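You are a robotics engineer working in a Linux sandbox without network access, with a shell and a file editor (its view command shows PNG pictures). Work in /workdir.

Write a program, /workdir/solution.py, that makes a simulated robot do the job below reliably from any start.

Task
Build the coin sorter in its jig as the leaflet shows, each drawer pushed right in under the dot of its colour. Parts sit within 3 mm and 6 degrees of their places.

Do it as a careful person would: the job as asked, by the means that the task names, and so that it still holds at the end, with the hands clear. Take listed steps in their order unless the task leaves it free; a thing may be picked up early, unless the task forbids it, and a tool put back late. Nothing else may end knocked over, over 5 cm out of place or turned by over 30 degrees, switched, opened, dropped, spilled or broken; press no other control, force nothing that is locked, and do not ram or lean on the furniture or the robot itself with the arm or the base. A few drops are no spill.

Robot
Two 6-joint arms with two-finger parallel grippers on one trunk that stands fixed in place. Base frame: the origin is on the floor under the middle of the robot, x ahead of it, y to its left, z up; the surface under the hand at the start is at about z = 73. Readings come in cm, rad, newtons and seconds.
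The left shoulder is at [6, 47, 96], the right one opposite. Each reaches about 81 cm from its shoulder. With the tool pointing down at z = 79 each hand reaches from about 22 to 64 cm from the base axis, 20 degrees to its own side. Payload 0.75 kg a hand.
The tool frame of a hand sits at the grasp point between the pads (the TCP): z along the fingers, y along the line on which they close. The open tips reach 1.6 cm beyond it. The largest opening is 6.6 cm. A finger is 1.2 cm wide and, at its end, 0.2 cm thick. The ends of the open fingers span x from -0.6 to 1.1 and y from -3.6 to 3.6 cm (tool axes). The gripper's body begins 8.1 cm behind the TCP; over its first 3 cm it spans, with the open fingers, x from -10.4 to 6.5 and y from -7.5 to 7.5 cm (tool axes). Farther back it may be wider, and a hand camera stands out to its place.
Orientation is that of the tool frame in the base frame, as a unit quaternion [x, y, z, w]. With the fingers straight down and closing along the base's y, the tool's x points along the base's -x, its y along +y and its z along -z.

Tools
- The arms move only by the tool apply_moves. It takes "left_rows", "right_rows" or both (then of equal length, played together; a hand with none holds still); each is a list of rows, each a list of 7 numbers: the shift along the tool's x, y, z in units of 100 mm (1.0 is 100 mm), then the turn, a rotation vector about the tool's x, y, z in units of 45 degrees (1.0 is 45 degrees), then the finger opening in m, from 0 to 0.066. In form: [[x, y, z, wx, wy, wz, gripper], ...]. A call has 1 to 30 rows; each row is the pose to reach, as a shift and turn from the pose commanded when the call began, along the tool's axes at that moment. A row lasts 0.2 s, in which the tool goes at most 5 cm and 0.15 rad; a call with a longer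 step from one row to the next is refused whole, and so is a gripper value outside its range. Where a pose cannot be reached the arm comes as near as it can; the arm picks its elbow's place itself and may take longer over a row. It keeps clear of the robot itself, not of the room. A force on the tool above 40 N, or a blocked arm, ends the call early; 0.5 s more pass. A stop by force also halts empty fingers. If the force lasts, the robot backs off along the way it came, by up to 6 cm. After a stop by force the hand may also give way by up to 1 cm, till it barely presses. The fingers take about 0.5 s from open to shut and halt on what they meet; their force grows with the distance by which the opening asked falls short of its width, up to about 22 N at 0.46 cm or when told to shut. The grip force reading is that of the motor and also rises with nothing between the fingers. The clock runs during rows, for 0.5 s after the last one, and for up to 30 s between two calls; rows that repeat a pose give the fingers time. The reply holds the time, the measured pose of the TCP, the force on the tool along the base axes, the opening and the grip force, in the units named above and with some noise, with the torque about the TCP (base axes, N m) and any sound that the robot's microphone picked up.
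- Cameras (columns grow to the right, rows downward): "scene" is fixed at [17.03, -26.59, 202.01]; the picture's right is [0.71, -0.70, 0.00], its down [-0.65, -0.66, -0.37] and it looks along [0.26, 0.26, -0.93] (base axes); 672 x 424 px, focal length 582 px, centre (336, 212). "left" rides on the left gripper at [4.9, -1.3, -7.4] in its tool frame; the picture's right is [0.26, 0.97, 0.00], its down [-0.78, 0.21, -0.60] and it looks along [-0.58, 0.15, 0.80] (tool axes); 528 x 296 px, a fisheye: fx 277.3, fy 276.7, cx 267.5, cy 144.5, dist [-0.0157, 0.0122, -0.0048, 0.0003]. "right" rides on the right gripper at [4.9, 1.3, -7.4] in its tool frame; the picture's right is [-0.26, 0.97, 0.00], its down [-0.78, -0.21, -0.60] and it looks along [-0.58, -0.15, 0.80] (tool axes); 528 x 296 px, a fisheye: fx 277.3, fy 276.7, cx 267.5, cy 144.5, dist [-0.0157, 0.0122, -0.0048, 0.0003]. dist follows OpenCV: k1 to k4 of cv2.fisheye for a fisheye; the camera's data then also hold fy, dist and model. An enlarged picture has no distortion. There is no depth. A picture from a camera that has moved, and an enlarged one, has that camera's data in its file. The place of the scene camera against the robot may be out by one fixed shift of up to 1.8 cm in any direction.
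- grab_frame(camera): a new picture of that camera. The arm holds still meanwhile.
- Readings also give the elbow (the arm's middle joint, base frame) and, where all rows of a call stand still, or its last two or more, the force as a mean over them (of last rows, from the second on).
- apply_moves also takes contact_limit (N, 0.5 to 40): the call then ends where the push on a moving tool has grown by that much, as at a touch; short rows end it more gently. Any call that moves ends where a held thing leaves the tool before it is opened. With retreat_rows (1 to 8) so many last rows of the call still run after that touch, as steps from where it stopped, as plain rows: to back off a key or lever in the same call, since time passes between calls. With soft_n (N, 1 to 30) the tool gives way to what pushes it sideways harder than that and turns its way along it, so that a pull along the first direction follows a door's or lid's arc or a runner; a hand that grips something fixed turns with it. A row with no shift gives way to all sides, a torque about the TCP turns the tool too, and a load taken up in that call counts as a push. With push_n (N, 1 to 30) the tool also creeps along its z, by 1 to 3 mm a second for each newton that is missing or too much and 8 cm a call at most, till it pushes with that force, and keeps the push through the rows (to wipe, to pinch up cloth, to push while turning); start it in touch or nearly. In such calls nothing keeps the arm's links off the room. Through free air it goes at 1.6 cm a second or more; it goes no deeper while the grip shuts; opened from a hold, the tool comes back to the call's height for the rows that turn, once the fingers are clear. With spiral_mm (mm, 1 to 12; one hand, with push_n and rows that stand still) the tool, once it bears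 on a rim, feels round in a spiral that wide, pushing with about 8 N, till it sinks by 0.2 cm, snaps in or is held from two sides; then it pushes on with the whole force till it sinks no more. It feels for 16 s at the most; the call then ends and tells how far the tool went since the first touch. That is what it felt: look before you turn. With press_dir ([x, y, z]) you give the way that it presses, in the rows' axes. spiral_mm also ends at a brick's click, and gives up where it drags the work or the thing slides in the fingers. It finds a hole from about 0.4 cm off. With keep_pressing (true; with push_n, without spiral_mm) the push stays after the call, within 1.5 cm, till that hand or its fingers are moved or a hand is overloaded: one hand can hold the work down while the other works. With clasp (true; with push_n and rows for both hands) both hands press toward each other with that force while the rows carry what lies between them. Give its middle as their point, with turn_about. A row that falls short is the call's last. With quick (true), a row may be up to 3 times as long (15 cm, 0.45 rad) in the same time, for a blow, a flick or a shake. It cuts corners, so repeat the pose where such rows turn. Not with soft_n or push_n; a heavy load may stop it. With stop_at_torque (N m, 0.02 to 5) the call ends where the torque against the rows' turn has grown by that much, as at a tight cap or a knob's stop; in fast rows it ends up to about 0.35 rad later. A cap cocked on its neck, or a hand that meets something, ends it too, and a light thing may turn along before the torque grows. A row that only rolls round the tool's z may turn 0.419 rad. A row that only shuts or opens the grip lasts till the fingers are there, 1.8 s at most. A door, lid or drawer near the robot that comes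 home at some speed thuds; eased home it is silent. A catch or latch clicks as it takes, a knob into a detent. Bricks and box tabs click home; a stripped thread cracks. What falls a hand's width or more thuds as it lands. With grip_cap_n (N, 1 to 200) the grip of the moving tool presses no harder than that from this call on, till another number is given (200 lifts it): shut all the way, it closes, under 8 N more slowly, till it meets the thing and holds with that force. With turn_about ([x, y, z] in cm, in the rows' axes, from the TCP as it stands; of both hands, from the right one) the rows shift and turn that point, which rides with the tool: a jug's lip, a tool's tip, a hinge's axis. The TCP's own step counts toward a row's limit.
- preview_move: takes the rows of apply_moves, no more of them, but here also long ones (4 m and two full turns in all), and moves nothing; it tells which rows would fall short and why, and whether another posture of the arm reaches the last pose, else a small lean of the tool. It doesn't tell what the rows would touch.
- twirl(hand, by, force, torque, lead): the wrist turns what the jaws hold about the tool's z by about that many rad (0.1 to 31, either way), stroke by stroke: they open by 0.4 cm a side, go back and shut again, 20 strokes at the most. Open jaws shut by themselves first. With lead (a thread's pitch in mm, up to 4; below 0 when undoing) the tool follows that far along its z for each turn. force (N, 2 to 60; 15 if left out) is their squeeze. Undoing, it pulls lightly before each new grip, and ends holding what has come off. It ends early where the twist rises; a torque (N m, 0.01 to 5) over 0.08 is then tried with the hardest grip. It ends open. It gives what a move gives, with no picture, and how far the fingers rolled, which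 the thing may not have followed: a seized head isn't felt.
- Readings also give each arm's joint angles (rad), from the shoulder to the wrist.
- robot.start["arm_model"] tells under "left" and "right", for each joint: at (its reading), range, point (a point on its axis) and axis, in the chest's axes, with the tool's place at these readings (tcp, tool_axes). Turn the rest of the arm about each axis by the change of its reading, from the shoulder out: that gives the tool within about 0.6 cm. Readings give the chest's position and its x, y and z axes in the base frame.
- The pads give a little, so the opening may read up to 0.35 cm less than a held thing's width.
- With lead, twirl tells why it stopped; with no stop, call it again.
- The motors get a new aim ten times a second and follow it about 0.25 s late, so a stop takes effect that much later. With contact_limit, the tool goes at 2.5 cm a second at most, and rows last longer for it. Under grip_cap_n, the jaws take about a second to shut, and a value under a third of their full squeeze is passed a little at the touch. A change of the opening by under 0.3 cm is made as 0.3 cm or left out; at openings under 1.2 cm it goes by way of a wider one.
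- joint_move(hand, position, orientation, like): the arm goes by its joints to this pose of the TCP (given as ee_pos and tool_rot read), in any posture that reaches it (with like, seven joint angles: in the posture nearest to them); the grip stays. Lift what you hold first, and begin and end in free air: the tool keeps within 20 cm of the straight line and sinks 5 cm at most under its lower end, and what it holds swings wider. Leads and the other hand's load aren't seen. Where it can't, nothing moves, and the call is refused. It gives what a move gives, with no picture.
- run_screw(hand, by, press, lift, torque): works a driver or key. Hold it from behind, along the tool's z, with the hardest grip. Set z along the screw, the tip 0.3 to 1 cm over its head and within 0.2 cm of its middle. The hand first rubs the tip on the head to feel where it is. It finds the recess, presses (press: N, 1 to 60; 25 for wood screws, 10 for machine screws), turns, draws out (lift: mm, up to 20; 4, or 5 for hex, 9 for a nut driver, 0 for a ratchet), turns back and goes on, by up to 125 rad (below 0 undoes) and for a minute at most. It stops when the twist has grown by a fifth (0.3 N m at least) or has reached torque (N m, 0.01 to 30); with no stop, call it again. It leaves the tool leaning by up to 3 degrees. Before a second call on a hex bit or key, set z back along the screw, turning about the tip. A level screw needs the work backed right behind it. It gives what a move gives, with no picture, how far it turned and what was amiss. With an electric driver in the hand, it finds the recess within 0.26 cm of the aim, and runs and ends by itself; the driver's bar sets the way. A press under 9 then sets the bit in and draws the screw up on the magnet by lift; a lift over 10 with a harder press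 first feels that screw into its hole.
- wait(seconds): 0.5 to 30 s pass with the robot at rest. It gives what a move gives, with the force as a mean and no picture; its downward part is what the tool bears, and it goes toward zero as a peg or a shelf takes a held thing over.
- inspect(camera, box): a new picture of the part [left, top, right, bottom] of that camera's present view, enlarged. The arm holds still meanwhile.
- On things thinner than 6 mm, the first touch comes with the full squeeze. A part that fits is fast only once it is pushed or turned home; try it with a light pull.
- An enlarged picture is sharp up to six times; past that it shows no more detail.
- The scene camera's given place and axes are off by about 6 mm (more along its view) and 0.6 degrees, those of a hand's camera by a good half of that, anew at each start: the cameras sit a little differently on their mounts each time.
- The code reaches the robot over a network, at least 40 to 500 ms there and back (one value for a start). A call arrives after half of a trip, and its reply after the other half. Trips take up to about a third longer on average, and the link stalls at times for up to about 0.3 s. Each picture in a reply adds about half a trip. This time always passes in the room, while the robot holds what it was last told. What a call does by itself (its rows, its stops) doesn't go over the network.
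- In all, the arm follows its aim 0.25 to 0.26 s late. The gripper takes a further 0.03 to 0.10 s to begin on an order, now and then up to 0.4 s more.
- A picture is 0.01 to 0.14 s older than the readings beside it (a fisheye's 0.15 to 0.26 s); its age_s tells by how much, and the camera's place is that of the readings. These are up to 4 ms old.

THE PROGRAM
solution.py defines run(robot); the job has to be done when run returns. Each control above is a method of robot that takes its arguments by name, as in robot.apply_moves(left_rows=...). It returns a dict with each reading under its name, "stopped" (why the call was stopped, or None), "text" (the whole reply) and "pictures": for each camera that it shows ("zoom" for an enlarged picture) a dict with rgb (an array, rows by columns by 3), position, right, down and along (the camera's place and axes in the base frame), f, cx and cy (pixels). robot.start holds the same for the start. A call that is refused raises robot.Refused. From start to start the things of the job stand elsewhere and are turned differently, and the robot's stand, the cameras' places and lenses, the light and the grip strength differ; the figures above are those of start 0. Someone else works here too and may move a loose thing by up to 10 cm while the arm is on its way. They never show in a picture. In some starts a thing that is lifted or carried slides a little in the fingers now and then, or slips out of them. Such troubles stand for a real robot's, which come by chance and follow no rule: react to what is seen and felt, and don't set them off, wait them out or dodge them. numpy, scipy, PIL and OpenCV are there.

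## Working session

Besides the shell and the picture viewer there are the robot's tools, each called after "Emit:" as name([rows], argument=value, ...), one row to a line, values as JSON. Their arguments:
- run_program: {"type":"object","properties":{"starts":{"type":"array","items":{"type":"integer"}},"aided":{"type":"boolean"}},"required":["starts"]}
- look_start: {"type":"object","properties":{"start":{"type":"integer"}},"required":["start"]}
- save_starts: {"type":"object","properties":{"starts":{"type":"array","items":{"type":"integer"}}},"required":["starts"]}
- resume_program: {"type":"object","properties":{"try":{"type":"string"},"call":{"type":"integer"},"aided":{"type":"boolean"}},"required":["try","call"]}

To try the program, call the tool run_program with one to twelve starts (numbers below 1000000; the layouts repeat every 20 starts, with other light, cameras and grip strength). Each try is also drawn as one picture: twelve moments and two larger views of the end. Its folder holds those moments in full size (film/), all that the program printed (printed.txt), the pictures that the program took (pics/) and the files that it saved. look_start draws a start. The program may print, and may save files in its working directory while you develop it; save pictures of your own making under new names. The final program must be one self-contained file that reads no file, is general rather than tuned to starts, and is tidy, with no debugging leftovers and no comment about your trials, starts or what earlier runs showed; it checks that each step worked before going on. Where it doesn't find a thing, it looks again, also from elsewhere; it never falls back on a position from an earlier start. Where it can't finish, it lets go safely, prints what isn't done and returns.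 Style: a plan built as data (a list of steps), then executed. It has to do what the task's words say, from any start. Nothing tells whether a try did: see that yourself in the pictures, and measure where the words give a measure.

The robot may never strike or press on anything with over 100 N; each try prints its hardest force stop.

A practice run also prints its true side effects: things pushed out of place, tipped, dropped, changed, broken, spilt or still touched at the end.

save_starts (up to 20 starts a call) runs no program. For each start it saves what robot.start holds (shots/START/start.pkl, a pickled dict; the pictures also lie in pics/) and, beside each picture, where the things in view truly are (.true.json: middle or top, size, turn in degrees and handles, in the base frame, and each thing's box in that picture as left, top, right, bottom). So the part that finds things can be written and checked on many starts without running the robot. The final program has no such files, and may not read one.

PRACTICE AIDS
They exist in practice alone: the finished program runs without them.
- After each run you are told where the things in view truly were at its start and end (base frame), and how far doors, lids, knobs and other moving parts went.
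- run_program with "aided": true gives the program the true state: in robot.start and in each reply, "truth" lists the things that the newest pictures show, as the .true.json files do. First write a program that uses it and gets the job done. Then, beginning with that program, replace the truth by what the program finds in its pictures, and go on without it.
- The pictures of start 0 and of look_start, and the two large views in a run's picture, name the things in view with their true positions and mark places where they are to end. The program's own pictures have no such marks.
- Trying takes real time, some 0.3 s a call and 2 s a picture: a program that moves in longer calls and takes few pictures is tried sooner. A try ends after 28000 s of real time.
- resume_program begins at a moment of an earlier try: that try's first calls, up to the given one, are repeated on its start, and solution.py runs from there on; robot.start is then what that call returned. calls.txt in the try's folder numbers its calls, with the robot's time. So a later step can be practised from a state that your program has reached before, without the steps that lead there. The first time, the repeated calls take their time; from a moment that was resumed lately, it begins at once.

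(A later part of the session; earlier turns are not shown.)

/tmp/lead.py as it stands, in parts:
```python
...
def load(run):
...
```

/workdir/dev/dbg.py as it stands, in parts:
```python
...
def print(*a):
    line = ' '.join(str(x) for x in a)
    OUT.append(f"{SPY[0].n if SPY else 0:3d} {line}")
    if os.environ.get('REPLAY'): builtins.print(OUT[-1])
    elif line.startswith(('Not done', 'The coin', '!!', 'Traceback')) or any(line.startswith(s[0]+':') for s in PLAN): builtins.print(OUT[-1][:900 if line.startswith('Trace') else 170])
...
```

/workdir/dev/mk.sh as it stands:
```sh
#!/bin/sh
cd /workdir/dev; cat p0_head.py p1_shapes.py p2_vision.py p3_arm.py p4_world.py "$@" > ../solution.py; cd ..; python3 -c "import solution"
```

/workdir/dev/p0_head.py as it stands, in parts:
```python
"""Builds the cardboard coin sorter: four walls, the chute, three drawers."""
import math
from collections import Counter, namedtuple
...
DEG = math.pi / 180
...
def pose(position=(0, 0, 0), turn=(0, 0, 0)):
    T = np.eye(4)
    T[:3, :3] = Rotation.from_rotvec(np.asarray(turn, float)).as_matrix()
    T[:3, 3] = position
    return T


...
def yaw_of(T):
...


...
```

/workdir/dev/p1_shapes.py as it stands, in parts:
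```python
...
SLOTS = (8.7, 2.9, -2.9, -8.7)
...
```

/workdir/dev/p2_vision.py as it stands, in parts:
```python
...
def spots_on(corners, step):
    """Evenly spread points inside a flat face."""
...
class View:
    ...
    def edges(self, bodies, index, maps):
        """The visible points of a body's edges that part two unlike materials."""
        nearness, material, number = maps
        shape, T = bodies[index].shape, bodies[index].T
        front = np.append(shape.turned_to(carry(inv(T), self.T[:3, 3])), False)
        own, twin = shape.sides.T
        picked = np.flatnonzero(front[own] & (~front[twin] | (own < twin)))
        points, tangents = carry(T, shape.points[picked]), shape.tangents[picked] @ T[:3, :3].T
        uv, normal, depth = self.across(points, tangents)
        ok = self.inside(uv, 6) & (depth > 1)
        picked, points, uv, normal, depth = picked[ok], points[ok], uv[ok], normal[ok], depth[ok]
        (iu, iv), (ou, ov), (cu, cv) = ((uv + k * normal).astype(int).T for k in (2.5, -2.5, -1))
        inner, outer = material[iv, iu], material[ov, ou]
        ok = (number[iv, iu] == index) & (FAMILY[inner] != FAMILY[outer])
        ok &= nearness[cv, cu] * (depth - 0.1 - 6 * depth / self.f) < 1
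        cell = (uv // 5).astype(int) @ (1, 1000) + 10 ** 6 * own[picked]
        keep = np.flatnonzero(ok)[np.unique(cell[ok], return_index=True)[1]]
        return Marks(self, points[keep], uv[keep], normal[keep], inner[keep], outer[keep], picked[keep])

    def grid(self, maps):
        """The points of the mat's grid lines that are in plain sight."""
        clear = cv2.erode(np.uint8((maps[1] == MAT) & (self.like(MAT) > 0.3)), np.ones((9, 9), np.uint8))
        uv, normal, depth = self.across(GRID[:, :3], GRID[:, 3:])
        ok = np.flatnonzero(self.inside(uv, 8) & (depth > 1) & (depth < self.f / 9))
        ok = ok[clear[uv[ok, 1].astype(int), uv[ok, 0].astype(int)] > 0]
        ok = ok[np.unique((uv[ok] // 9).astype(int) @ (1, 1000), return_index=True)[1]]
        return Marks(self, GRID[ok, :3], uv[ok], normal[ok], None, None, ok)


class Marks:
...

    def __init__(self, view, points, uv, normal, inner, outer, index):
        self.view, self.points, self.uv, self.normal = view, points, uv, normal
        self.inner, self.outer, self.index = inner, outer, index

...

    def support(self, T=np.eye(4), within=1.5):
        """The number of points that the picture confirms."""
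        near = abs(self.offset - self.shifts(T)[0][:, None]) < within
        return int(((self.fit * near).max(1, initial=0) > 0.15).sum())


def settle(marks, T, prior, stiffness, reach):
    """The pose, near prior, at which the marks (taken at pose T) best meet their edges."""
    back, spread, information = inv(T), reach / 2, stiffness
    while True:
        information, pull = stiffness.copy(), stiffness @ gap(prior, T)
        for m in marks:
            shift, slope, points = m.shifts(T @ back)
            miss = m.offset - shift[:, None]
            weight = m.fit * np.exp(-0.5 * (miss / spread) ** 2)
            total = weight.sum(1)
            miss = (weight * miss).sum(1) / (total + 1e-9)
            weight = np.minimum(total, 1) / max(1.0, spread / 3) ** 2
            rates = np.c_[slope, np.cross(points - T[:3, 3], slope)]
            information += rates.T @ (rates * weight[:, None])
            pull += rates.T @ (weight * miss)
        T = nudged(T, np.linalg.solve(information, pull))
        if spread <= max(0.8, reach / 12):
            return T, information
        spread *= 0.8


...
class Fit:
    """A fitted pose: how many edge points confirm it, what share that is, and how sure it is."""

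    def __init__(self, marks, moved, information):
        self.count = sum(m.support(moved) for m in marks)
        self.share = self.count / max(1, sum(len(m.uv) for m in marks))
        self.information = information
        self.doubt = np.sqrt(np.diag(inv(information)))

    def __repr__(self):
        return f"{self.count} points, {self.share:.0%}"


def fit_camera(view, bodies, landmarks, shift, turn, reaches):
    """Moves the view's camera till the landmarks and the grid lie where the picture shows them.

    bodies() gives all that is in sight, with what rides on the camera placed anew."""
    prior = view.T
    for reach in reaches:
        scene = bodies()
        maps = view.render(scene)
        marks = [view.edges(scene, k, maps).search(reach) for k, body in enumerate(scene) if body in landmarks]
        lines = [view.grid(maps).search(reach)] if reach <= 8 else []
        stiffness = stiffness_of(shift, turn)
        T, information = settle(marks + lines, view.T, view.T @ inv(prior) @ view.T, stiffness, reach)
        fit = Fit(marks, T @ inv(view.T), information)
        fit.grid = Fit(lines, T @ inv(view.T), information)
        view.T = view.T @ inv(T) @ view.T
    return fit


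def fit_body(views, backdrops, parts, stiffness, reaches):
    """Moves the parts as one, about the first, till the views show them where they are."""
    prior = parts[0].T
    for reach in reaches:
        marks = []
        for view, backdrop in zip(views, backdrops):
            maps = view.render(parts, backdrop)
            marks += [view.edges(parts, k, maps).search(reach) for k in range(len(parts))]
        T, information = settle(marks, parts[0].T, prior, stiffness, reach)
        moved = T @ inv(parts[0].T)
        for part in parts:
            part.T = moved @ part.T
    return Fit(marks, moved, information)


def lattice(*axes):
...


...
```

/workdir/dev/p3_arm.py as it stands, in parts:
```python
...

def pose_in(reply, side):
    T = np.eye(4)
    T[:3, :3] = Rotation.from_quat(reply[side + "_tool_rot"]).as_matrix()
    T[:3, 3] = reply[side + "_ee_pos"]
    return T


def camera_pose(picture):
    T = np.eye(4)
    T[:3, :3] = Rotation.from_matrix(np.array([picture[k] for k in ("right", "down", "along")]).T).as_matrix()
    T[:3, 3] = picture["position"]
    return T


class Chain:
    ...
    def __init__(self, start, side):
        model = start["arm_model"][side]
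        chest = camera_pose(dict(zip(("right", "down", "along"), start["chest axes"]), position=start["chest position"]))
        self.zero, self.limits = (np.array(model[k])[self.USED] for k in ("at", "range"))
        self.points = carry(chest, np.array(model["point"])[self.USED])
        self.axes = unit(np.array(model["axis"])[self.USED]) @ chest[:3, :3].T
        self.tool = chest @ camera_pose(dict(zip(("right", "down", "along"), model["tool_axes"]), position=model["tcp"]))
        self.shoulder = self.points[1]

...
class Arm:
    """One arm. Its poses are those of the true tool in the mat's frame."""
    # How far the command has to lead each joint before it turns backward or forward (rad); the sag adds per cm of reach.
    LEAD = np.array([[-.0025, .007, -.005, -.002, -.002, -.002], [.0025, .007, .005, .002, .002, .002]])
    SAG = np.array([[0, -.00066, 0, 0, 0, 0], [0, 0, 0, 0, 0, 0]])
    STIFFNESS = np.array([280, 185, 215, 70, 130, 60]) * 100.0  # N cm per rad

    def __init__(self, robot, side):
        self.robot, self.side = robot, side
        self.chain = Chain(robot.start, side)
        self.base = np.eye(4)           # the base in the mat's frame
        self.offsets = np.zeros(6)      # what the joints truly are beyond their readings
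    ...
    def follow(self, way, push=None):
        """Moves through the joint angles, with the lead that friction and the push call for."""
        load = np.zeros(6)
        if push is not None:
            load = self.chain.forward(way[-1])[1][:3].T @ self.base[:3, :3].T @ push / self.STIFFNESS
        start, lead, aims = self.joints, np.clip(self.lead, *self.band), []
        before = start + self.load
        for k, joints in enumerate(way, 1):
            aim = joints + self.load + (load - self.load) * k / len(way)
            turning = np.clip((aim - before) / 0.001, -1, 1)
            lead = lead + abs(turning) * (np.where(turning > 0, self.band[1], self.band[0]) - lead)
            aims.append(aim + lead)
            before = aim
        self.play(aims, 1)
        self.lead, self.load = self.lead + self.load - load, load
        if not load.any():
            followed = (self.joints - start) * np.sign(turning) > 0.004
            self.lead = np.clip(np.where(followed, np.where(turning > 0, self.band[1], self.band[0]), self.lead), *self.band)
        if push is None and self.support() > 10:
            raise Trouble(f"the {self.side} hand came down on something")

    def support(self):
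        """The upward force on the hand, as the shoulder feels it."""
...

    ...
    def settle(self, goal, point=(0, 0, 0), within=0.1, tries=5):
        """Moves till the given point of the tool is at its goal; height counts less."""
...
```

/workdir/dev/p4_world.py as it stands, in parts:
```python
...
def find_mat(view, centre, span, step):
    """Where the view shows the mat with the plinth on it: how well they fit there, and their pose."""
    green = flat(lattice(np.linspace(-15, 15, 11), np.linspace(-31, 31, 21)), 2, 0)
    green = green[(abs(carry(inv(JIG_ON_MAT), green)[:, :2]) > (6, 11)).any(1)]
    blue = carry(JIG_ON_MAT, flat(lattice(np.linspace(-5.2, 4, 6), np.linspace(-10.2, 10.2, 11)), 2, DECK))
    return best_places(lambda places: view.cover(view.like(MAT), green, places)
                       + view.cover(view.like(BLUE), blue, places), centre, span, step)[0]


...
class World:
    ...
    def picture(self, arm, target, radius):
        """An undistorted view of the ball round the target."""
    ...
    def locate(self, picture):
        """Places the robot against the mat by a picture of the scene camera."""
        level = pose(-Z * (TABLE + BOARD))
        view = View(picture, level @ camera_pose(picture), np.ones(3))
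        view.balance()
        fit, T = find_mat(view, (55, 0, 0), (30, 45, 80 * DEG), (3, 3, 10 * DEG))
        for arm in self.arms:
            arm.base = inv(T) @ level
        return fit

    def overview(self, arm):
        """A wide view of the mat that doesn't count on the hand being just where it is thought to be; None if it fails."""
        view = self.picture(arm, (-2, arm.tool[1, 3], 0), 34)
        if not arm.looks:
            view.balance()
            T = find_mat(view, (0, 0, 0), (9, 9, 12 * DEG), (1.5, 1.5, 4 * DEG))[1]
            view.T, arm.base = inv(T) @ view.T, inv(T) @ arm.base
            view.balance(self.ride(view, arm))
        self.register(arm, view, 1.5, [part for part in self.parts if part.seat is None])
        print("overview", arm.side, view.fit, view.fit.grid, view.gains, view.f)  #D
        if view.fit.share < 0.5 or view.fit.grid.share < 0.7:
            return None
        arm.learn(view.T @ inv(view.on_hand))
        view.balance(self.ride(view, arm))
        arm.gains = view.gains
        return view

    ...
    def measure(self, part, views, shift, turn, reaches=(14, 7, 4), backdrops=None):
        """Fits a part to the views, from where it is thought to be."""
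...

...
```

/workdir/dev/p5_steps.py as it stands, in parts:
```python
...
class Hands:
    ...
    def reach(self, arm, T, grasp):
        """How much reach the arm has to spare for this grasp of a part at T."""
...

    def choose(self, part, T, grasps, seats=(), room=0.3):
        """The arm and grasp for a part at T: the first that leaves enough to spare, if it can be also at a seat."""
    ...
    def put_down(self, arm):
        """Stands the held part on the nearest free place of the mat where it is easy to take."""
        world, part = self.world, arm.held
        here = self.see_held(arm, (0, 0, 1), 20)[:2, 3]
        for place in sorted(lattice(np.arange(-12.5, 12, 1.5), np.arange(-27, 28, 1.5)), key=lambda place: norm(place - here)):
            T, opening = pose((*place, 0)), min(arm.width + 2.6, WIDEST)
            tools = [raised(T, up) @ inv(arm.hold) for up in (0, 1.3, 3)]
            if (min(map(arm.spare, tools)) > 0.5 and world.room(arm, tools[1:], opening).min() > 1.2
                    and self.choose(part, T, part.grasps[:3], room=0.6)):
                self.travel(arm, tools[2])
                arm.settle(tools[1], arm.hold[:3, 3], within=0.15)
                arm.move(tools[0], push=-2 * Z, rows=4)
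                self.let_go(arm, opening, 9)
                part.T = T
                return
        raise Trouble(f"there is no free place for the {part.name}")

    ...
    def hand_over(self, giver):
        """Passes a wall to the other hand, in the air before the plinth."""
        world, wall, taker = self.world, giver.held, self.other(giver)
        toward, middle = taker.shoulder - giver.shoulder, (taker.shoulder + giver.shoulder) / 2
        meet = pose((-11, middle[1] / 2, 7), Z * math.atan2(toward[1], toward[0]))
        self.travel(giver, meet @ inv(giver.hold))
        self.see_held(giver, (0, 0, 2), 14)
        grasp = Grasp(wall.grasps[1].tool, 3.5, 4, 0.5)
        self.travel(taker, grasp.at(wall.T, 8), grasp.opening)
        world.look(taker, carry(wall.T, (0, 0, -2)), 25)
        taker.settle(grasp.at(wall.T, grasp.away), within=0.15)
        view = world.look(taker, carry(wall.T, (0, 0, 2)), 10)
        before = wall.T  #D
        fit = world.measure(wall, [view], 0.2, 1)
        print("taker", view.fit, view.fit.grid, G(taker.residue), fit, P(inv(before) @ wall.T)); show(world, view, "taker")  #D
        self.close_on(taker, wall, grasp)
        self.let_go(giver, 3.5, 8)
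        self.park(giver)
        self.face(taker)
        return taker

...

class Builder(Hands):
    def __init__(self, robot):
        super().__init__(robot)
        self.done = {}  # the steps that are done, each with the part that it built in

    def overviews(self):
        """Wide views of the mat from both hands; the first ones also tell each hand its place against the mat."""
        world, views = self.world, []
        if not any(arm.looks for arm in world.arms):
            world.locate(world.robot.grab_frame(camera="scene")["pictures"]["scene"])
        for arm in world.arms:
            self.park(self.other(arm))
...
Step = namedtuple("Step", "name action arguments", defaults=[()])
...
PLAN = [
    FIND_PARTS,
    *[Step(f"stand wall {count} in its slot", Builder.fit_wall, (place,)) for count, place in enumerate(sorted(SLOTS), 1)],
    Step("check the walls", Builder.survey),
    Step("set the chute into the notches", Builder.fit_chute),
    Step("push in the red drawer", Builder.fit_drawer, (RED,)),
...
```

```bash
cd /workdir/dev; sed -n 281,540p p5_steps.py; echo ------; cat dbg.py; which pyflakes flake8 pylint ruff
```

```text
            views = [self.world.look(arm, target, radius, unsure=[part]) for arm in lookers]
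            for view in views: print("  look", view.fit); show(self.world, view, "placed")  #D
            if self.sits(part, seat, views):
                return True
        return False

    def fit_wall(self, place):
        """Stands a wall in the slot at this place along the plinth."""
        world = self.world
        seat = world.plinth.T @ pose((0, place, DECK - TAB))
        arm = next((arm for arm in world.arms if arm.held), None)
        if not arm:
            loose = [wall for wall in world.walls if wall.seat is None and wall.T is not None]
            if not loose:
                raise Trouble("no wall is to be seen")
            arm = self.take(min(loose, key=lambda wall: norm(wall.T[:2, 3])), [seat, seat @ HALF_TURN])
            self.face(arm)
        wall, helped, target = arm.held, False, carry(seat, (0, 0, 5))
        for _ in world.arms:
            if min(arm.spare(raised(seat, up) @ inv(arm.hold)) for up in (0, 4)) < 2:
                arm, helped = self.hand_over(arm), True
        self.travel(arm, raised(seat, 3.5) @ inv(arm.hold))
        helped = helped and self.watch(self.other(arm), target)
        self.see_held(arm, (-1, 0, 1), 9)
        for attempt in range(4):
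            self.slot_in(arm, seat, helped)
            off = inv(seat) @ self.see_held(arm, (-1, 0, 2), 7, helped)
            print("RESULT wall", arm.side, attempt, P(off))  #D
            if off[2, 3] < 0.55 and abs(off[1, 3]) < 0.15:
                break
            arm.move(raised(arm.tool, 1.5), pace=0.7)
            helped = helped or self.watch(self.other(arm), target)
        else:
            raise Trouble("the wall does not go into its slot")
        self.let_go(arm, 2.8)
        if not self.seen_in(wall, seat, [arm], (0, 0, 3), 10):
            raise Trouble("the wall does not sit in its slot")
        return wall

    def slot_in(self, arm, seat, helped):
        """Leans the held wall, draws its low edge into the slot, and stands it up."""
        side, start, lean = self.side(arm), -0.35, 16

        def at(across, height, lean):
            return seat @ pose((0, side * across, height), -X * side * lean * DEG) @ inv(arm.hold)

        def now():
            return (inv(seat) @ arm.tool @ arm.hold)[1:3, 3] * (side, 1)

        def push(across, down):
            return seat[:3, :3] @ (0, side * across, -down)

        def tell(tag): print("     ", tag, P(inv(seat) @ arm.tool @ arm.hold), arm.force)  #D
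        arm.move(at(start, 2.2, lean), pace=1)
        self.see_held(arm, (-1, 0, 1), 8, helped)
        arm.settle(at(start, 1.6, lean), arm.hold[:3, 3])
        tell("hover")  #D
        arm.move(at(start, TAB, lean), push=push(0, 5), rows=3)
        tell("touch")  #D
        for force in (5, 8):
            arm.move(at(0.15, TAB - 0.15, lean), push=push(force, 4), rows=6)
            tell("swept")  #D
            if now()[0] > 0.13:
                break
        arm.move(at(*now(), lean / 2), push=push(1.5, 6), rows=4)
        tell("upright")  #D
        for _ in range(4):
            across, height = now()
            arm.move(at(across / 2, max(height - 0.3, 0), 0), push=push(0, 6), rows=3)
            tell("down")  #D
            if now()[1] > height - 0.1 or now()[1] < 0.1:
                break

    def fit_chute(self):
        """Sets the chute into the walls' notches."""
        world, chute = self.world, self.world.chute
        seat = world.plinth.T @ pose(Z * (DECK - TAB + NOTCH_FLOOR - NOTCH_DEPTH))
        arm = world.holder(chute) or self.take(chute, [seat])
        helper, middle = self.other(arm), (0, 3, -2)
        arm.move(raised(arm.tool, 5), pace=1.5)
        self.see_held(arm, (0, 10, 1), 25)
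        self.travel(arm, raised(seat, 8) @ inv(arm.hold))
        self.travel(helper, hand((-11, self.side(helper) * 4, 11), 60), WIDEST)
        self.see_held(arm, middle, 25, helped=True)
        arm.move(raised(seat, 4.2) @ inv(arm.hold), pace=1.2)
        self.see_held(arm, middle, 25, helped=True)
        for attempt in range(2):
            self.lower(arm, seat)
            highest = carry(inv(seat) @ self.see_held(arm, middle, 25, helped=True), NOTCHES)[:, 2].max()
            print("RESULT chute", attempt, P(inv(seat) @ chute.T))  #D
            if highest < 0.5:
                break
            print("!! chute held up", highest)  #D
            arm.move(raised(seat, max(highest + 0.3, 1.8)) @ inv(arm.hold), pace=0.3)
        else:
            raise Trouble("the chute does not go into the notches")
        self.let_go(arm, WIDEST, 9)
        if not self.seen_in(chute, seat, [arm, helper], middle, 20):
            raise Trouble("the chute does not sit in the notches")
        return chute

    def lower(self, arm, seat):
        """Lets the chute down by stages and centres it at each; stops where it is held up."""
        def notches():
            return carry(inv(seat) @ arm.tool @ arm.hold, NOTCHES) - NOTCHES

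        for height, force in CHUTE_STAGES:
            for _ in range(4):
                arm.move(raised(seat, min(height, notches()[:, 2].mean())) @ inv(arm.hold), push=-force * Z, rows=3)
                print("      down", height, P(inv(seat) @ arm.tool @ arm.hold), arm.force)  #D
                if abs(notches()[:, :2]).max() < 0.14 and notches()[:, 2].mean() < height + 0.3:
                    break
            if notches()[:, 2].mean() > height + 0.5:
                return

    def fit_drawer(self, colour):
        """Starts a drawer into the bay under its dot, and pushes it home."""
        world, drawer = self.world, self.world.drawers[colour]
        bay = world.plinth.T @ pose((0, DOTS[colour][0], DECK))
        if drawer.T is None or world.holder(drawer) or norm(gap(bay @ pose(-X * 2), drawer.T)[:3] / (4, 1, 1)) > 1:
            arm = world.holder(drawer) or self.take(drawer, [bay @ pose(-X * 4, Y * DRAWER_DIP)])
            self.start_drawer(arm, bay)
        self.push_home(drawer, bay)
        return drawer

    def start_drawer(self, arm, bay):
        """Works the held drawer's rear into the bay, stage by stage; where one is blocked, backs out and looks again."""
        side, helped = -self.side(arm), False

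        def at(ahead, across, height, yaw):
            rear = bay @ pose((ahead, side * across, height), Z * side * yaw * DEG)
            return rear @ pose(turn=Y * DRAWER_DIP) @ pose(-X * 4) @ inv(arm.hold)

        def rear():
            return carry(inv(bay) @ arm.tool @ arm.hold, X * 4)

        def reaches(place, push):
            for _ in range(3):
                arm.move(at(*place), push=push and bay[:3, :3] @ (push[0], side * push[1], 0), rows=4)
                tell(f"stage {place[0]}")  #D
                if push or rear()[2] < place[2] + 0.2:
                    return rear()[0] > place[0] - 0.4
            return False

        def lies_in():
            off = inv(bay) @ self.see_held(arm, (0, 0, 2), 20)
            return rear()[0] > -0.6 and rear()[2] < 0.6 and norm(turn_of(off)) < 8 * DEG

        def tell(tag): print("     ", tag, P(inv(bay) @ arm.tool @ arm.hold @ pose(X * 4)), arm.force)  #D
        self.travel(arm, at(-7.5, 0, 1.2, 8))
        for attempt in range(3):
            self.see_held(arm, (0, 0, 2), 20, helped)
            inmost = at(*DRAWER_STAGES[-1][0])
            print("inmost", arm.spare(inmost), self.world.room(arm, [inmost], ignore=[arm.held]))  #D
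            if arm.spare(inmost) < 0.4 or self.world.room(arm, [inmost], ignore=[arm.held])[0] < 0.15:
                raise Trouble(f"the {arm.held.name} has shifted in the fingers")
            arm.settle(at(-5.3, 0.3, 0.6, 8), carry(arm.hold, X * 4))
            tell("hover")  #D
            if all(reaches(*stage) for stage in DRAWER_STAGES) and lies_in():
                return self.let_go(arm, WIDEST, 6)
            print("!! drawer blocked", attempt, rear())  #D
            arm.move(pose(bay[:3, 0] * (-7 - rear()[0])) @ arm.tool, pace=1, push=np.zeros(3))
            helped = helped or self.watch(self.other(arm), carry(bay, (-9, 0, 2)))
        raise Trouble(f"the {arm.held.name} does not go into its bay")

    def push_home(self, drawer, bay):
        """Pushes a drawer in till it meets the rail, with a finger on each side of the knob."""
        world, seat = self.world, bay @ pose(X * (RAIL - 4))

        def tips(ahead, height):
            return bay @ hand((ahead, 0, height), 48) @ pose(-TIPS)

        def front():
            view = world.look(arm, carry(drawer.T, (-4, 0, 2)), 12, unsure=[drawer])
            fit = world.measure(drawer, [view], (0.4, 0.1, 0.01), (0.1, 0.1, 1))
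            print("front", view.fit, fit, P(inv(bay) @ drawer.T)); show(world, view, "front")  #D
            if fit.share < 0.35:
                raise Trouble(f"the {drawer.name} is not to be seen in its bay")
            return carry(inv(bay) @ drawer.T, -X * 4)[0]

        arm = min(world.arms, key=lambda arm: (-min(arm.spare(tips(RAIL - 8, 1)), 1.5), norm(arm.tool[:2, 3])))
        self.park(self.other(arm))
        drawer.T = bay @ pose(X * (inv(bay) @ drawer.T)[0, 3])
        self.travel(arm, tips((inv(bay) @ drawer.T)[0, 3] - 8, 4.5), 2.8)
        ahead, home, beyond = front(), RAIL - 8, 0.1
        for allowed in (0.13, 0.18, 0.25):
            self.travel(arm, tips(ahead - 3, 2.5))
            arm.settle(tips(ahead - 1.8, 1.6), TIPS)
            arm.move(tips(home - 0.8, 1.4), pace=0.6, push=np.zeros(3))
            for _ in range(2):
                arm.move(tips(home + beyond, 0.9), push=bay[:3, :3] @ (2, 0, -1), rows=4)
                print("      push", carry(inv(bay) @ arm.tool, TIPS), arm.force)  #D
            arm.move(tips(home - 2.5, 1.6), pace=0.6)
            self.travel(arm, bay @ hand((-8, 0, 6), 18))
            drawer.T = seat
            ahead = front()
            if ahead > home - allowed:
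                drawer.T = drawer.seat = seat
                return
            beyond += min(home - ahead, 0.35)
        raise Trouble(f"the {drawer.name} does not go home")

    def finish(self):
        for arm in self.world.arms:
            self.park(arm)

    def withdraw(self, keep=()):
        """Gets the hands clear, as far as that goes, and sets down what they hold but for the parts to keep."""
        for arm in sorted(self.world.arms, key=lambda arm: bool(arm.held)):
            if arm.held:
                actions = [self.back_off] if arm.held in keep else [self.back_off, self.put_down, self.park]
            else:
                actions = [lambda arm: arm.grip(max(arm.opening, 2.0)), self.back_off, self.park]
            for action in actions:
                try:
                    action(arm)
                except (Trouble, self.world.robot.Refused) as trouble:
                    print(f"clear the hands: {trouble}")


Step = namedtuple("Step", "name action arguments", defaults=[()])
FIND_PARTS = Step("find the parts", Builder.survey)
PLAN = [
    FIND_PARTS,
    *[Step(f"stand wall {count} in its slot", Builder.fit_wall, (place,)) for count, place in enumerate(sorted(SLOTS), 1)],
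    Step("check the walls", Builder.survey),
    Step("set the chute into the notches", Builder.fit_chute),
    Step("push in the red drawer", Builder.fit_drawer, (RED,)),
    Step("push in the yellow drawer", Builder.fit_drawer, (YELLOW,)),
    Step("push in the white drawer", Builder.fit_drawer, (WHITE,)),
    Step("check the sorter", Builder.survey),
    Step("clear the hands", Builder.finish),
]
TRIES = 5


def run(robot):
    """Does the first open step till none is left. After a trouble the hands withdraw and look for the parts anew."""
    builder, troubles = Builder(robot), Counter()
    while steps := [step for step in PLAN if step not in builder.done]:
        step = steps[0]
        print("STEP", step.name)  #D
        try:
            builder.done[step] = step.action(builder, *step.arguments)
        except (Trouble, robot.Refused) as trouble:
            print(f"{step.name}: {trouble}")
            troubles[step] += 1
            if troubles[step] == TRIES:
                builder.withdraw()
                print("Not done: " + "; ".join(step.name for step in steps))
                return
            builder.withdraw(keep=builder.world.walls)  # a wall would hardly stand by itself
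            builder.done.pop(FIND_PARTS, None)
    print("The coin sorter is built.")
------


# ======== DEV ========
import pickle, time, traceback, builtins, os
np.set_printoptions(suppress=True, linewidth=200, precision=2, legacy='1.25')
LOG, OUT, SPY = [], [], []
def print(*a):
    line = ' '.join(str(x) for x in a)
    OUT.append(f"{SPY[0].n if SPY else 0:3d} {line}")
    if os.environ.get('REPLAY'): builtins.print(OUT[-1])
    elif line.startswith(('Not done', 'The coin', '!!', 'Traceback')) or any(line.startswith(s[0]+':') for s in PLAN): builtins.print(OUT[-1][:900 if line.startswith('Trace') else 170])
def P(T): return f"{T[:3,3]} {turn_of(T)/DEG}"
def G(g): return f"{g[:3]} {g[3:]/DEG}"
def overlay(view, bodies, reach=3):
    im = np.clip(view.rgb*np.float32(view.gains)*1.25, 0, 255).astype(np.uint8); maps = view.render(bodies)
    ms = [view.edges(bodies, k, maps).search(reach) for k, b in enumerate(bodies)]
    for m in ms:
        ok = ((m.fit*(abs(m.offset) < 1.5)).max(1, initial=0) > .15)
        for (u, v), o in zip(m.uv, ok): cv2.circle(im, (int((u-.5)*8), int((v-.5)*8)), 7, (0, 255, 0) if o else (255, 0, 255), -1, cv2.LINE_AA, 3)
    return im
COUNT = [0]
def show(w, view, tag, extra=()):
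    COUNT[0] += 1
    im = overlay(view, w.bodies()+list(extra))
    cv2.putText(im, f"{COUNT[0]} {tag}", (4, 16), 0, .55, (255, 255, 0), 1)
    cv2.imwrite(f"v{COUNT[0]:03d}.jpg", im[..., ::-1], [cv2.IMWRITE_JPEG_QUALITY, 90])
    OUT[-1] += f" [v{COUNT[0]}]"
class Spy:
    def __init__(s, robot): s.r = robot; s.start = robot.start; s.Refused = robot.Refused; s.n = 0; SPY.append(s)
    def __getattr__(s, name):
        def call(**kw):
            o = getattr(s.r, name)(**kw); s.n += 1
            LOG.append((name, kw, dict(o, pictures=o.get('pictures') if name in ('inspect', 'grab_frame') else {})))
            if o.get('stopped') or any(k in o['text'] for k in ('reach', 'sound', 'click', 'thud', 'short')):
                print('!!', name, o.get('stopped'), '|', ' / '.join(l for l in o['text'].split('\n') if not l.startswith(('left_', 'right_', 'chest', 'time')))[:400])
            for side in ('left', 'right'):
                rows = kw.get(side + '_rows')
                if rows and rows[-1][6] == 0 and o[side + '_gripper_force'] < 4: print('!! DIP', side, o[side + '_gripper_force'], o[side + '_width'])
            return o
        return call
_run = run
def run(robot):
    spy = Spy(robot)
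    try: (experiment if 'experiment' in globals() else _run)(spy)
    except Exception: print(traceback.format_exc()[:11]+traceback.format_exc()[-800:])
    if not os.environ.get('REPLAY'):
        open('debug.txt', 'w').write('\n'.join(OUT)+'\n')
        pickle.dump((robot.start, LOG), open('log.pkl', 'wb'))which: no pyflakes in (/usr/local/sbin:/usr/local/bin:/usr/sbin:/usr/bin:/sbin:/bin)
which: no flake8 in (/usr/local/sbin:/usr/local/bin:/usr/sbin:/usr/bin:/sbin:/bin)
which: no pylint in (/usr/local/sbin:/usr/local/bin:/usr/sbin:/usr/bin:/sbin:/bin)
which: no ruff in (/usr/local/sbin:/usr/local/bin:/usr/sbin:/usr/bin:/sbin:/bin)
```

```bash
cd /workdir/dev; cat > mkfinal.py <<'EOF'
import re
src = ''.join(open(f).read() for f in ('p0_head.py','p1_shapes.py','p2_vision.py','p3_arm.py','p4_world.py','p5_steps.py'))
src = ''.join(l for l in src.splitlines(True) if not l.rstrip().endswith('#D'))
def sub(old, new, n=1):
    global src
    assert src.count(old) == n, (src.count(old), old)
    src = src.replace(old, new)
sub('for attempt in range', 'for _ in range', 3)
sub('        fit = world.measure(wall, [view], 0.2, 1)\n', '        world.measure(wall, [view], 0.2, 1)\n')
sub('''    """A fitted pose: how many edge points confirm it, what share that is, and how sure it is."""

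    def __init__(self, marks, moved, information):''', '''    """How many of the marks confirm a fitted pose, and what share of them that is."""

    def __init__(self, marks, moved):''')
sub('''        self.information = information
        self.doubt = np.sqrt(np.diag(inv(information)))

    def __repr__(self):
        return f"{self.count} points, {self.share:.0%}"
''', '')
sub('back, spread, information = inv(T), reach / 2, stiffness', 'back, spread = inv(T), reach / 2')
sub('            return T, information\n', '            return T\n')
sub('T, information = settle(', 'T = settle(', 2)
sub('inv(view.T), information)', 'inv(view.T))', 2)
sub('Fit(marks, moved, information)', 'Fit(marks, moved)')
sub('normal, inner, outer, index):', 'normal, inner=None, outer=None):')
sub('self.inner, self.outer, self.index = inner, outer, index', 'self.inner, self.outer = inner, outer')
sub('inner[keep], outer[keep], picked[keep])', 'inner[keep], outer[keep])')
sub('uv[ok], normal[ok], None, None, ok)', 'uv[ok], normal[ok])')
sub('def support(self, T=np.eye(4), within=1.5):', 'def support(self, T, within=1.5):')
sub('''        fit, T = find_mat(view, (55, 0, 0), (30, 45, 80 * DEG), (3, 3, 10 * DEG))
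        for arm in self.arms:
            arm.base = inv(T) @ level
        return fit
''', '''        T = find_mat(view, (55, 0, 0), (30, 45, 80 * DEG), (3, 3, 10 * DEG))
        for arm in self.arms:
            arm.base = inv(T) @ level
''')
sub('(1.5, 1.5, 4 * DEG))[1]', '(1.5, 1.5, 4 * DEG))')
sub('"""Where the view shows the mat with the plinth on it: how well they fit there, and their pose."""',
    '"""The pose at which the view shows the mat with the plinth on it."""')
sub('blue, places), centre, span, step)[0]', 'blue, places), centre, span, step)[0][1]')
# long lines
sub('''        chest = camera_pose(dict(zip(("right", "down", "along"), start["chest axes"]), position=start["chest position"]))
''', '''        chest = frame(start["chest position"], start["chest axes"])
''')
sub('''chest @ camera_pose(dict(zip(("right", "down", "along"), model["tool_axes"]), position=model["tcp"]))''',
    '''chest @ frame(model["tcp"], model["tool_axes"])''')
sub('''def pose_in(reply, side):
    T = np.eye(4)
    T[:3, :3] = Rotation.from_quat(reply[side + "_tool_rot"]).as_matrix()
    T[:3, 3] = reply[side + "_ee_pos"]
    return T


def camera_pose(picture):
    T = np.eye(4)
    T[:3, :3] = Rotation.from_matrix(np.array([picture[k] for k in ("right", "down", "along")]).T).as_matrix()
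    T[:3, 3] = picture["position"]
    return T
''', '''def frame(position, axes):
    return pose(position, Rotation.from_matrix(np.array(axes).T).as_rotvec())


def pose_in(reply, side):
    return pose(reply[side + "_ee_pos"], Rotation.from_quat(reply[side + "_tool_rot"]).as_rotvec())


def camera_pose(picture):
    return frame(picture["position"], [picture[axis] for axis in ("right", "down", "along")])
''')
sub('''    # How far the command has to lead each joint before it turns backward or forward (rad); the sag adds per cm of reach.
''', '''    # How far the command must lead each joint to turn it backward or forward (rad); the sag adds per cm of reach.
''')
sub('''            self.lead = np.clip(np.where(followed, np.where(turning > 0, self.band[1], self.band[0]), self.lead), *self.band)
''', '''            sliding = np.where(turning > 0, self.band[1], self.band[0])
            self.lead = np.clip(np.where(followed, sliding, self.lead), *self.band)
''')
sub('"""A wide view of the mat that doesn\'t count on the hand being just where it is thought to be; None if it fails."""',
    '"""A wide view of the mat, fitted with much doubt about the hand\'s place; None if the mat is not found."""')
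sub('''        for place in sorted(lattice(np.arange(-12.5, 12, 1.5), np.arange(-27, 28, 1.5)), key=lambda place: norm(place - here)):
''', '''        places = lattice(np.arange(-12.5, 12, 1.5), np.arange(-27, 28, 1.5))
        for place in sorted(places, key=lambda place: norm(place - here)):
''')
sub('''    *[Step(f"stand wall {count} in its slot", Builder.fit_wall, (place,)) for count, place in enumerate(sorted(SLOTS), 1)],
''', '''    *[Step(f"stand wall {count} in its slot", Builder.fit_wall, (place,))
      for count, place in enumerate(sorted(SLOTS), 1)],
''')
sub('''"""Builds the cardboard coin sorter: four walls, the chute, three drawers."""
''', '''"""Builds the cardboard coin sorter: four walls into the plinth, the chute onto them, three drawers under it.

Models of the kit are fitted to the hand cameras' pictures. That tells where the parts are, how they sit in the
fingers, and where the hands truly are against the mat. PLAN, at the end, lists the steps.
"""
''')
sub('''class Builder(Hands):
    def __init__''', '''class Builder(Hands):
    """The steps of the plan. Each checks its result and raises Trouble if that is wrong."""

    def __init__''')
src = re.sub(r'\n{4,}', '\n\n\n', src)
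open('/workdir/dev/final.py', 'w').write(src)
EOF
python3 mkfinal.py && cat > /tmp/lint.py <<'EOF'
import ast, sys, re, collections, builtins, symtable
src = open(sys.argv[1]).read(); tree = ast.parse(src)
for i, l in enumerate(src.split('\n'), 1):
    if len(l) > 120: print('long', i, len(l), l.strip()[:80])
loads = collections.Counter(); attrs = collections.Counter(); stores = set(); astores = set()
for n in ast.walk(tree):
    if isinstance(n, ast.Name): (loads.update([n.id]) if isinstance(n.ctx, ast.Load) else stores.add(n.id))
    if isinstance(n, ast.Attribute): (attrs.update([n.attr]) if isinstance(n.ctx, ast.Load) else astores.add(n.attr))
for n in ast.walk(tree):
    if isinstance(n, (ast.FunctionDef, ast.ClassDef)) and not loads[n.name] and not attrs[n.name] and not n.name.startswith('__'): print('unused def', n.name)
    if isinstance(n, (ast.Import, ast.ImportFrom)):
        for a in n.names:
            if not loads[a.asname or a.name]: print('unused import', a.name)
    if isinstance(n, ast.FunctionDef):
        ld = {m.id for m in ast.walk(n) if isinstance(m, ast.Name) and isinstance(m.ctx, ast.Load)}
        st = {m.id for m in ast.walk(n) if isinstance(m, ast.Name) and isinstance(m.ctx, ast.Store)} | {a.arg for a in n.args.args}
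        for x in st - ld - {'_', 'self'}: print('unused local', n.name, x)
print('names never read', [s for s in stores if not loads[s] and not attrs[s] and s != '_'])
print('attrs never read', [a for a in astores if not attrs[a]])
top = symtable.symtable(src, 'x', 'exec'); defined = {s.get_name() for s in top.get_symbols() if s.is_assigned() or s.is_imported()}
def walk(t):
    for s in t.get_symbols():
        if s.is_global() and s.is_referenced() and s.get_name() not in defined and not hasattr(builtins, s.get_name()): print('undefined', t.get_name(), s.get_name())
    for c in t.get_children(): walk(c)
walk(top)
EOF
python3 /tmp/lint.py final.py; grep -n "print(\|#" final.py; wc final.py
```

```text
long 1435 121 """Works the held drawer's rear into the bay, stage by stage; where one is block
unused def yaw_of
unused def run
unused local choose part
names never read []
attrs never read ['spot_face']
19:# ---------------------------------------------------------------- poses (4 x 4, cm)
56:# ---------------------------------------------------------------- materials
60:# Ranges of warmth, greenness and log brightness, once the mat has been brought to MAT_RGB.
83:# ---------------------------------------------------------------- solids, as lists of (corners, material)
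131:# ---------------------------------------------------------------- the kit (x: to the rail, y: to the high end)
134:DOTS = {WHITE: (5.8, 0.62), YELLOW: (0.0, 0.71), RED: (-5.8, 0.83)}  # place along the chute, radius
136:TABLE, BOARD = 73.0, 2.0  # the table's height, the board's thickness
200:# ---------------------------------------------------------------- pictures
546:# ---------------------------------------------------------------- arms
570:    HAND, STRETCH = 20.0, 60.1  # wrist to grasp point; shoulder to wrist with a straight arm
630:    # How far the command must lead each joint to turn it backward or forward (rad); the sag adds per cm of reach.
633:    STIFFNESS = np.array([280, 185, 215, 70, 130, 60]) * 100.0  # N cm per rad
638:        self.base = np.eye(4)           # the base in the mat's frame
639:        self.offsets = np.zeros(6)      # what the joints truly are beyond their readings
640:        self.residue = np.zeros(6)      # the nudge that these two left unexplained at the last look
642:        self.mount = np.eye(4)          # the correction of the camera's place on the hand
784:# ---------------------------------------------------------------- what the robot knows
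842:# For each kind of part: the grasps to build with, and spare ones that only serve to move it to a better place.
1045:        behind = 18 + 0.4 * points[..., 2] - points[..., 0]  # the leaflet leans back from the board's far edge
1049:# ---------------------------------------------------------------- handling
1235:# ---------------------------------------------------------------- the steps
1237:# The chute's way down: its height over its seat, and the push there.
1241:# A drawer's way into its bay: its rear (ahead, across, height, yaw) and the push (forward, sideways), if any.
1244:    ((-4.2, 0.3, 0.5, 8), (0.5, 0)),       # one corner between the walls
1245:    ((-4.15, -0.1, 0.5, 8), (0.5, -2.5)),  # that corner against its wall
1246:    ((-3.45, -0.1, 0.45, 6), (1, -2)),     # the other corner in
1247:    ((-2.9, 0, 0.3, 2), (1, 0)),           # straight
1248:    ((-2.6, 0, 0.1, 0), None),             # down on the deck
1249:    ((-1.4, 0, 0.05, 0), (1.5, 0)),        # under the chute
1250:    ((0, 0, 0.05, 0), (1.5, 0)),           # half way in
1259:        self.done = {}  # the steps that are done, each with the part that it built in
1290:                print(f"{step.name}: the {part.name} has left its place")
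1519:                    print(f"clear the hands: {trouble}")
1547:            print(f"{step.name}: {trouble}")
1551:                print("Not done: " + "; ".join(step.name for step in steps))
1553:            builder.withdraw(keep=builder.world.walls)  # a wall would hardly stand by itself
1555:    print("The coin sorter is built.")
 1555  9289 74750 final.py
```

```bash
cd /workdir/dev; cat replay.py; ls ../runs | tail -14; ls ../runs/031_start58
```

```text
"""python3 replay.py RUN: runs solution.py against the logged replies (in /tmp/replay)"""
import sys, os, pickle, glob
sys.path.insert(0,'/workdir')
os.environ['REPLAY']='1'
import solution
class Replay:
    replay=1
    class Refused(Exception): pass
    def __init__(s, run): s.start, s.log = pickle.load(open(glob.glob(f'/workdir/runs/{run}*/log.pkl')[0],'rb')); s.k=0
    def __getattr__(s, name):
        def call(**kw):
            if s.k>=len(s.log) or s.log[s.k][0]!=name: print('REPLAY ENDS at',s.k); raise SystemExit
            s.k+=1; return s.log[s.k-1][2]
        return call
if __name__=='__main__':
    os.makedirs('/tmp/replay',exist_ok=True); os.chdir('/tmp/replay')
    solution.run(Replay(sys.argv[1]))
030_start0
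030_start1
031_start135
031_start155
031_start56
031_start57
031_start58
031_start59
031_start60
031_start61
031_start62
031_start63
031_start64
031_start65
calls.txt
debug.txt
film
film.png
log.pkl
pics
printed.txt
solution.py
v001.jpg
v002.jpg
v003.jpg
v004.jpg
v005.jpg
v006.jpg
v007.jpg
v008.jpg
v009.jpg
v010.jpg
v011.jpg
v012.jpg
v013.jpg
v014.jpg
v015.jpg
v016.jpg
v017.jpg
v018.jpg
v019.jpg
v020.jpg
v021.jpg
v022.jpg
v023.jpg
v024.jpg
v025.jpg
v026.jpg
v027.jpg
v028.jpg
v029.jpg
v030.jpg
v031.jpg
v032.jpg
v033.jpg
v034.jpg
v035.jpg
v036.jpg
v037.jpg
v038.jpg
v039.jpg
v040.jpg
v041.jpg
v042.jpg
v043.jpg
v044.jpg
v045.jpg
v046.jpg
v047.jpg
v048.jpg
v049.jpg
v050.jpg
v051.jpg
v052.jpg
v053.jpg
v054.jpg
v055.jpg
v056.jpg
v057.jpg
v058.jpg
v059.jpg
v060.jpg
v061.jpg
v062.jpg
v063.jpg
v064.jpg
v065.jpg
```

```bash
cd /workdir/dev; python3 - <<'EOF'
s = open('mkfinal.py').read()
extra = r"""
sub('''def yaw_of(T):
    return math.atan2(T[1, 0] - T[0, 1], T[0, 0] + T[1, 1])


''', '')
sub('''        spots = [spots_on(corners, 0.45) for corners in self.faces]
        self.spots, self.spot_face = np.vstack(spots), np.repeat(range(len(spots)), [len(s) for s in spots])
        cloud = np.vstack([self.points, self.spots])
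''', '''        cloud = np.vstack([self.points] + [spots_on(corners, 0.45) for corners in self.faces])
''')
sub('def choose(self, part, T,', 'def choose(self, T,')
sub('self.choose(part, ', 'self.choose(', 3)
sub("stage by stage; where one is blocked, backs out and looks again.", "stage by stage; if blocked, backs out and looks again.")
"""
s = s.replace("src = re.sub(r'\\n{4,}'", extra.lstrip('\n') + "src = re.sub(r'\\n{4,}'")
open('mkfinal.py', 'w').write(s)
EOF
python3 mkfinal.py && python3 /tmp/lint.py final.py
cat > /tmp/rep_final.py <<'EOF'
import sys, pickle, glob, numpy as np
sys.path.insert(0, '/workdir/dev')
import final
class Replay:
    class Refused(Exception): pass
    def __init__(s, run): s.start, s.log = pickle.load(open(glob.glob(f'/workdir/runs/{run}/log.pkl')[0], 'rb')); s.k = 0; s.worst = 0
    def __getattr__(s, name):
        def call(**kw):
            n, k, o = s.log[s.k]
            assert n == name, (s.k, n, name)
            for key in kw:
                if key != 'camera':
                    a, b = np.array(kw[key], float), np.array(k[key], float)
                    assert a.shape == b.shape, (s.k, key, a.shape, b.shape)
                    s.worst = max(s.worst, abs(a - b).max())
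            s.k += 1; return o
        return call
for run in sys.argv[1:]:
    r = Replay(run); final.run(r); print(run, r.k, len(r.log), r.worst)
EOF
cd /tmp; time python3 /tmp/rep_final.py 031_start56 031_start63 031_start58
```

```text
unused def run
names never read []
attrs never read []
Still running in the background as job /tmp/bash_jobs.1000/326e766f3e99 (pid 8396).
```

```bash
J=/tmp/bash_jobs.1000/326e766f3e99; ls $J; cat $J/stdout $J/stderr; cat $J/rc; ps aux --sort=-%cpu | head -5; free -m
```

```text
pid
rc
stderr
stdout
waiter
unused def run
names never read []
attrs never read []
push in the white drawer: the white drawer has shifted in the fingers
The coin sorter is built.
031_start56 343 343 1.9696189124118746e-12
push in the white drawer: the fingers missed the white drawer
The coin sorter is built.
031_start63 375 375 0.03608897900375184
The coin sorter is built.
031_start58 326 326 0.01645547788949385

real	10m33.293s
user	10m10.464s
sys	0m3.447s
0
USER       PID %CPU %MEM    VSZ   RSS TTY      STAT START   TIME COMMAND
agent     8427 25.0  0.1   7112  4188 ?        R    03:19   0:00 ps aux --sort=-%cpu
root         1  0.7  0.3  68172 14040 ?        S<Ll Dec26   3:34 /process_api --firecracker-init --addr 0.0.0.0:2024 --max-ws-buffer-size 32768 --block-local-connections --log-vsock-port 5002 --control-vsock-port 5001 --listen-vsock-port 2024 --tcp-readiness-only --auth-required
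root      7877  0.0  0.0      0     0 ?        I    02:31   0:01 [kworker/1:0-mm_percpu_wq]
               total        used        free      shared  buff/cache   available
Mem:            3984         293        3779          13          71        3691
Swap:              0           0           0
```

```bash
cd /workdir; cp dev/final.py solution.py; python3 -c "import solution; print([s.name for s in solution.PLAN])"; grep -n "open(\|pickle\|imwrite\|#D\|truth" solution.py; sed -n 1,20p solution.py; md5sum solution.py
```

```text
['find the parts', 'stand wall 1 in its slot', 'stand wall 2 in its slot', 'stand wall 3 in its slot', 'stand wall 4 in its slot', 'check the walls', 'set the chute into the notches', 'push in the red drawer', 'push in the yellow drawer', 'push in the white drawer', 'check the sorter', 'clear the hands']
"""Builds the cardboard coin sorter: four walls into the plinth, the chute onto them, three drawers under it.

Models of the kit are fitted to the hand cameras' pictures. That tells where the parts are, how they sit in the
fingers, and where the hands truly are against the mat. PLAN, at the end, lists the steps.
"""
import math
from collections import Counter, namedtuple

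import cv2
import numpy as np
from numpy.linalg import inv, norm
from scipy.spatial import cKDTree
from scipy.spatial.transform import Rotation

X, Y, Z = np.eye(3)
DEG = math.pi / 180


# ---------------------------------------------------------------- poses (4 x 4, cm)

86a04be98e820f29d1d9c9a22724a562  solution.py
```

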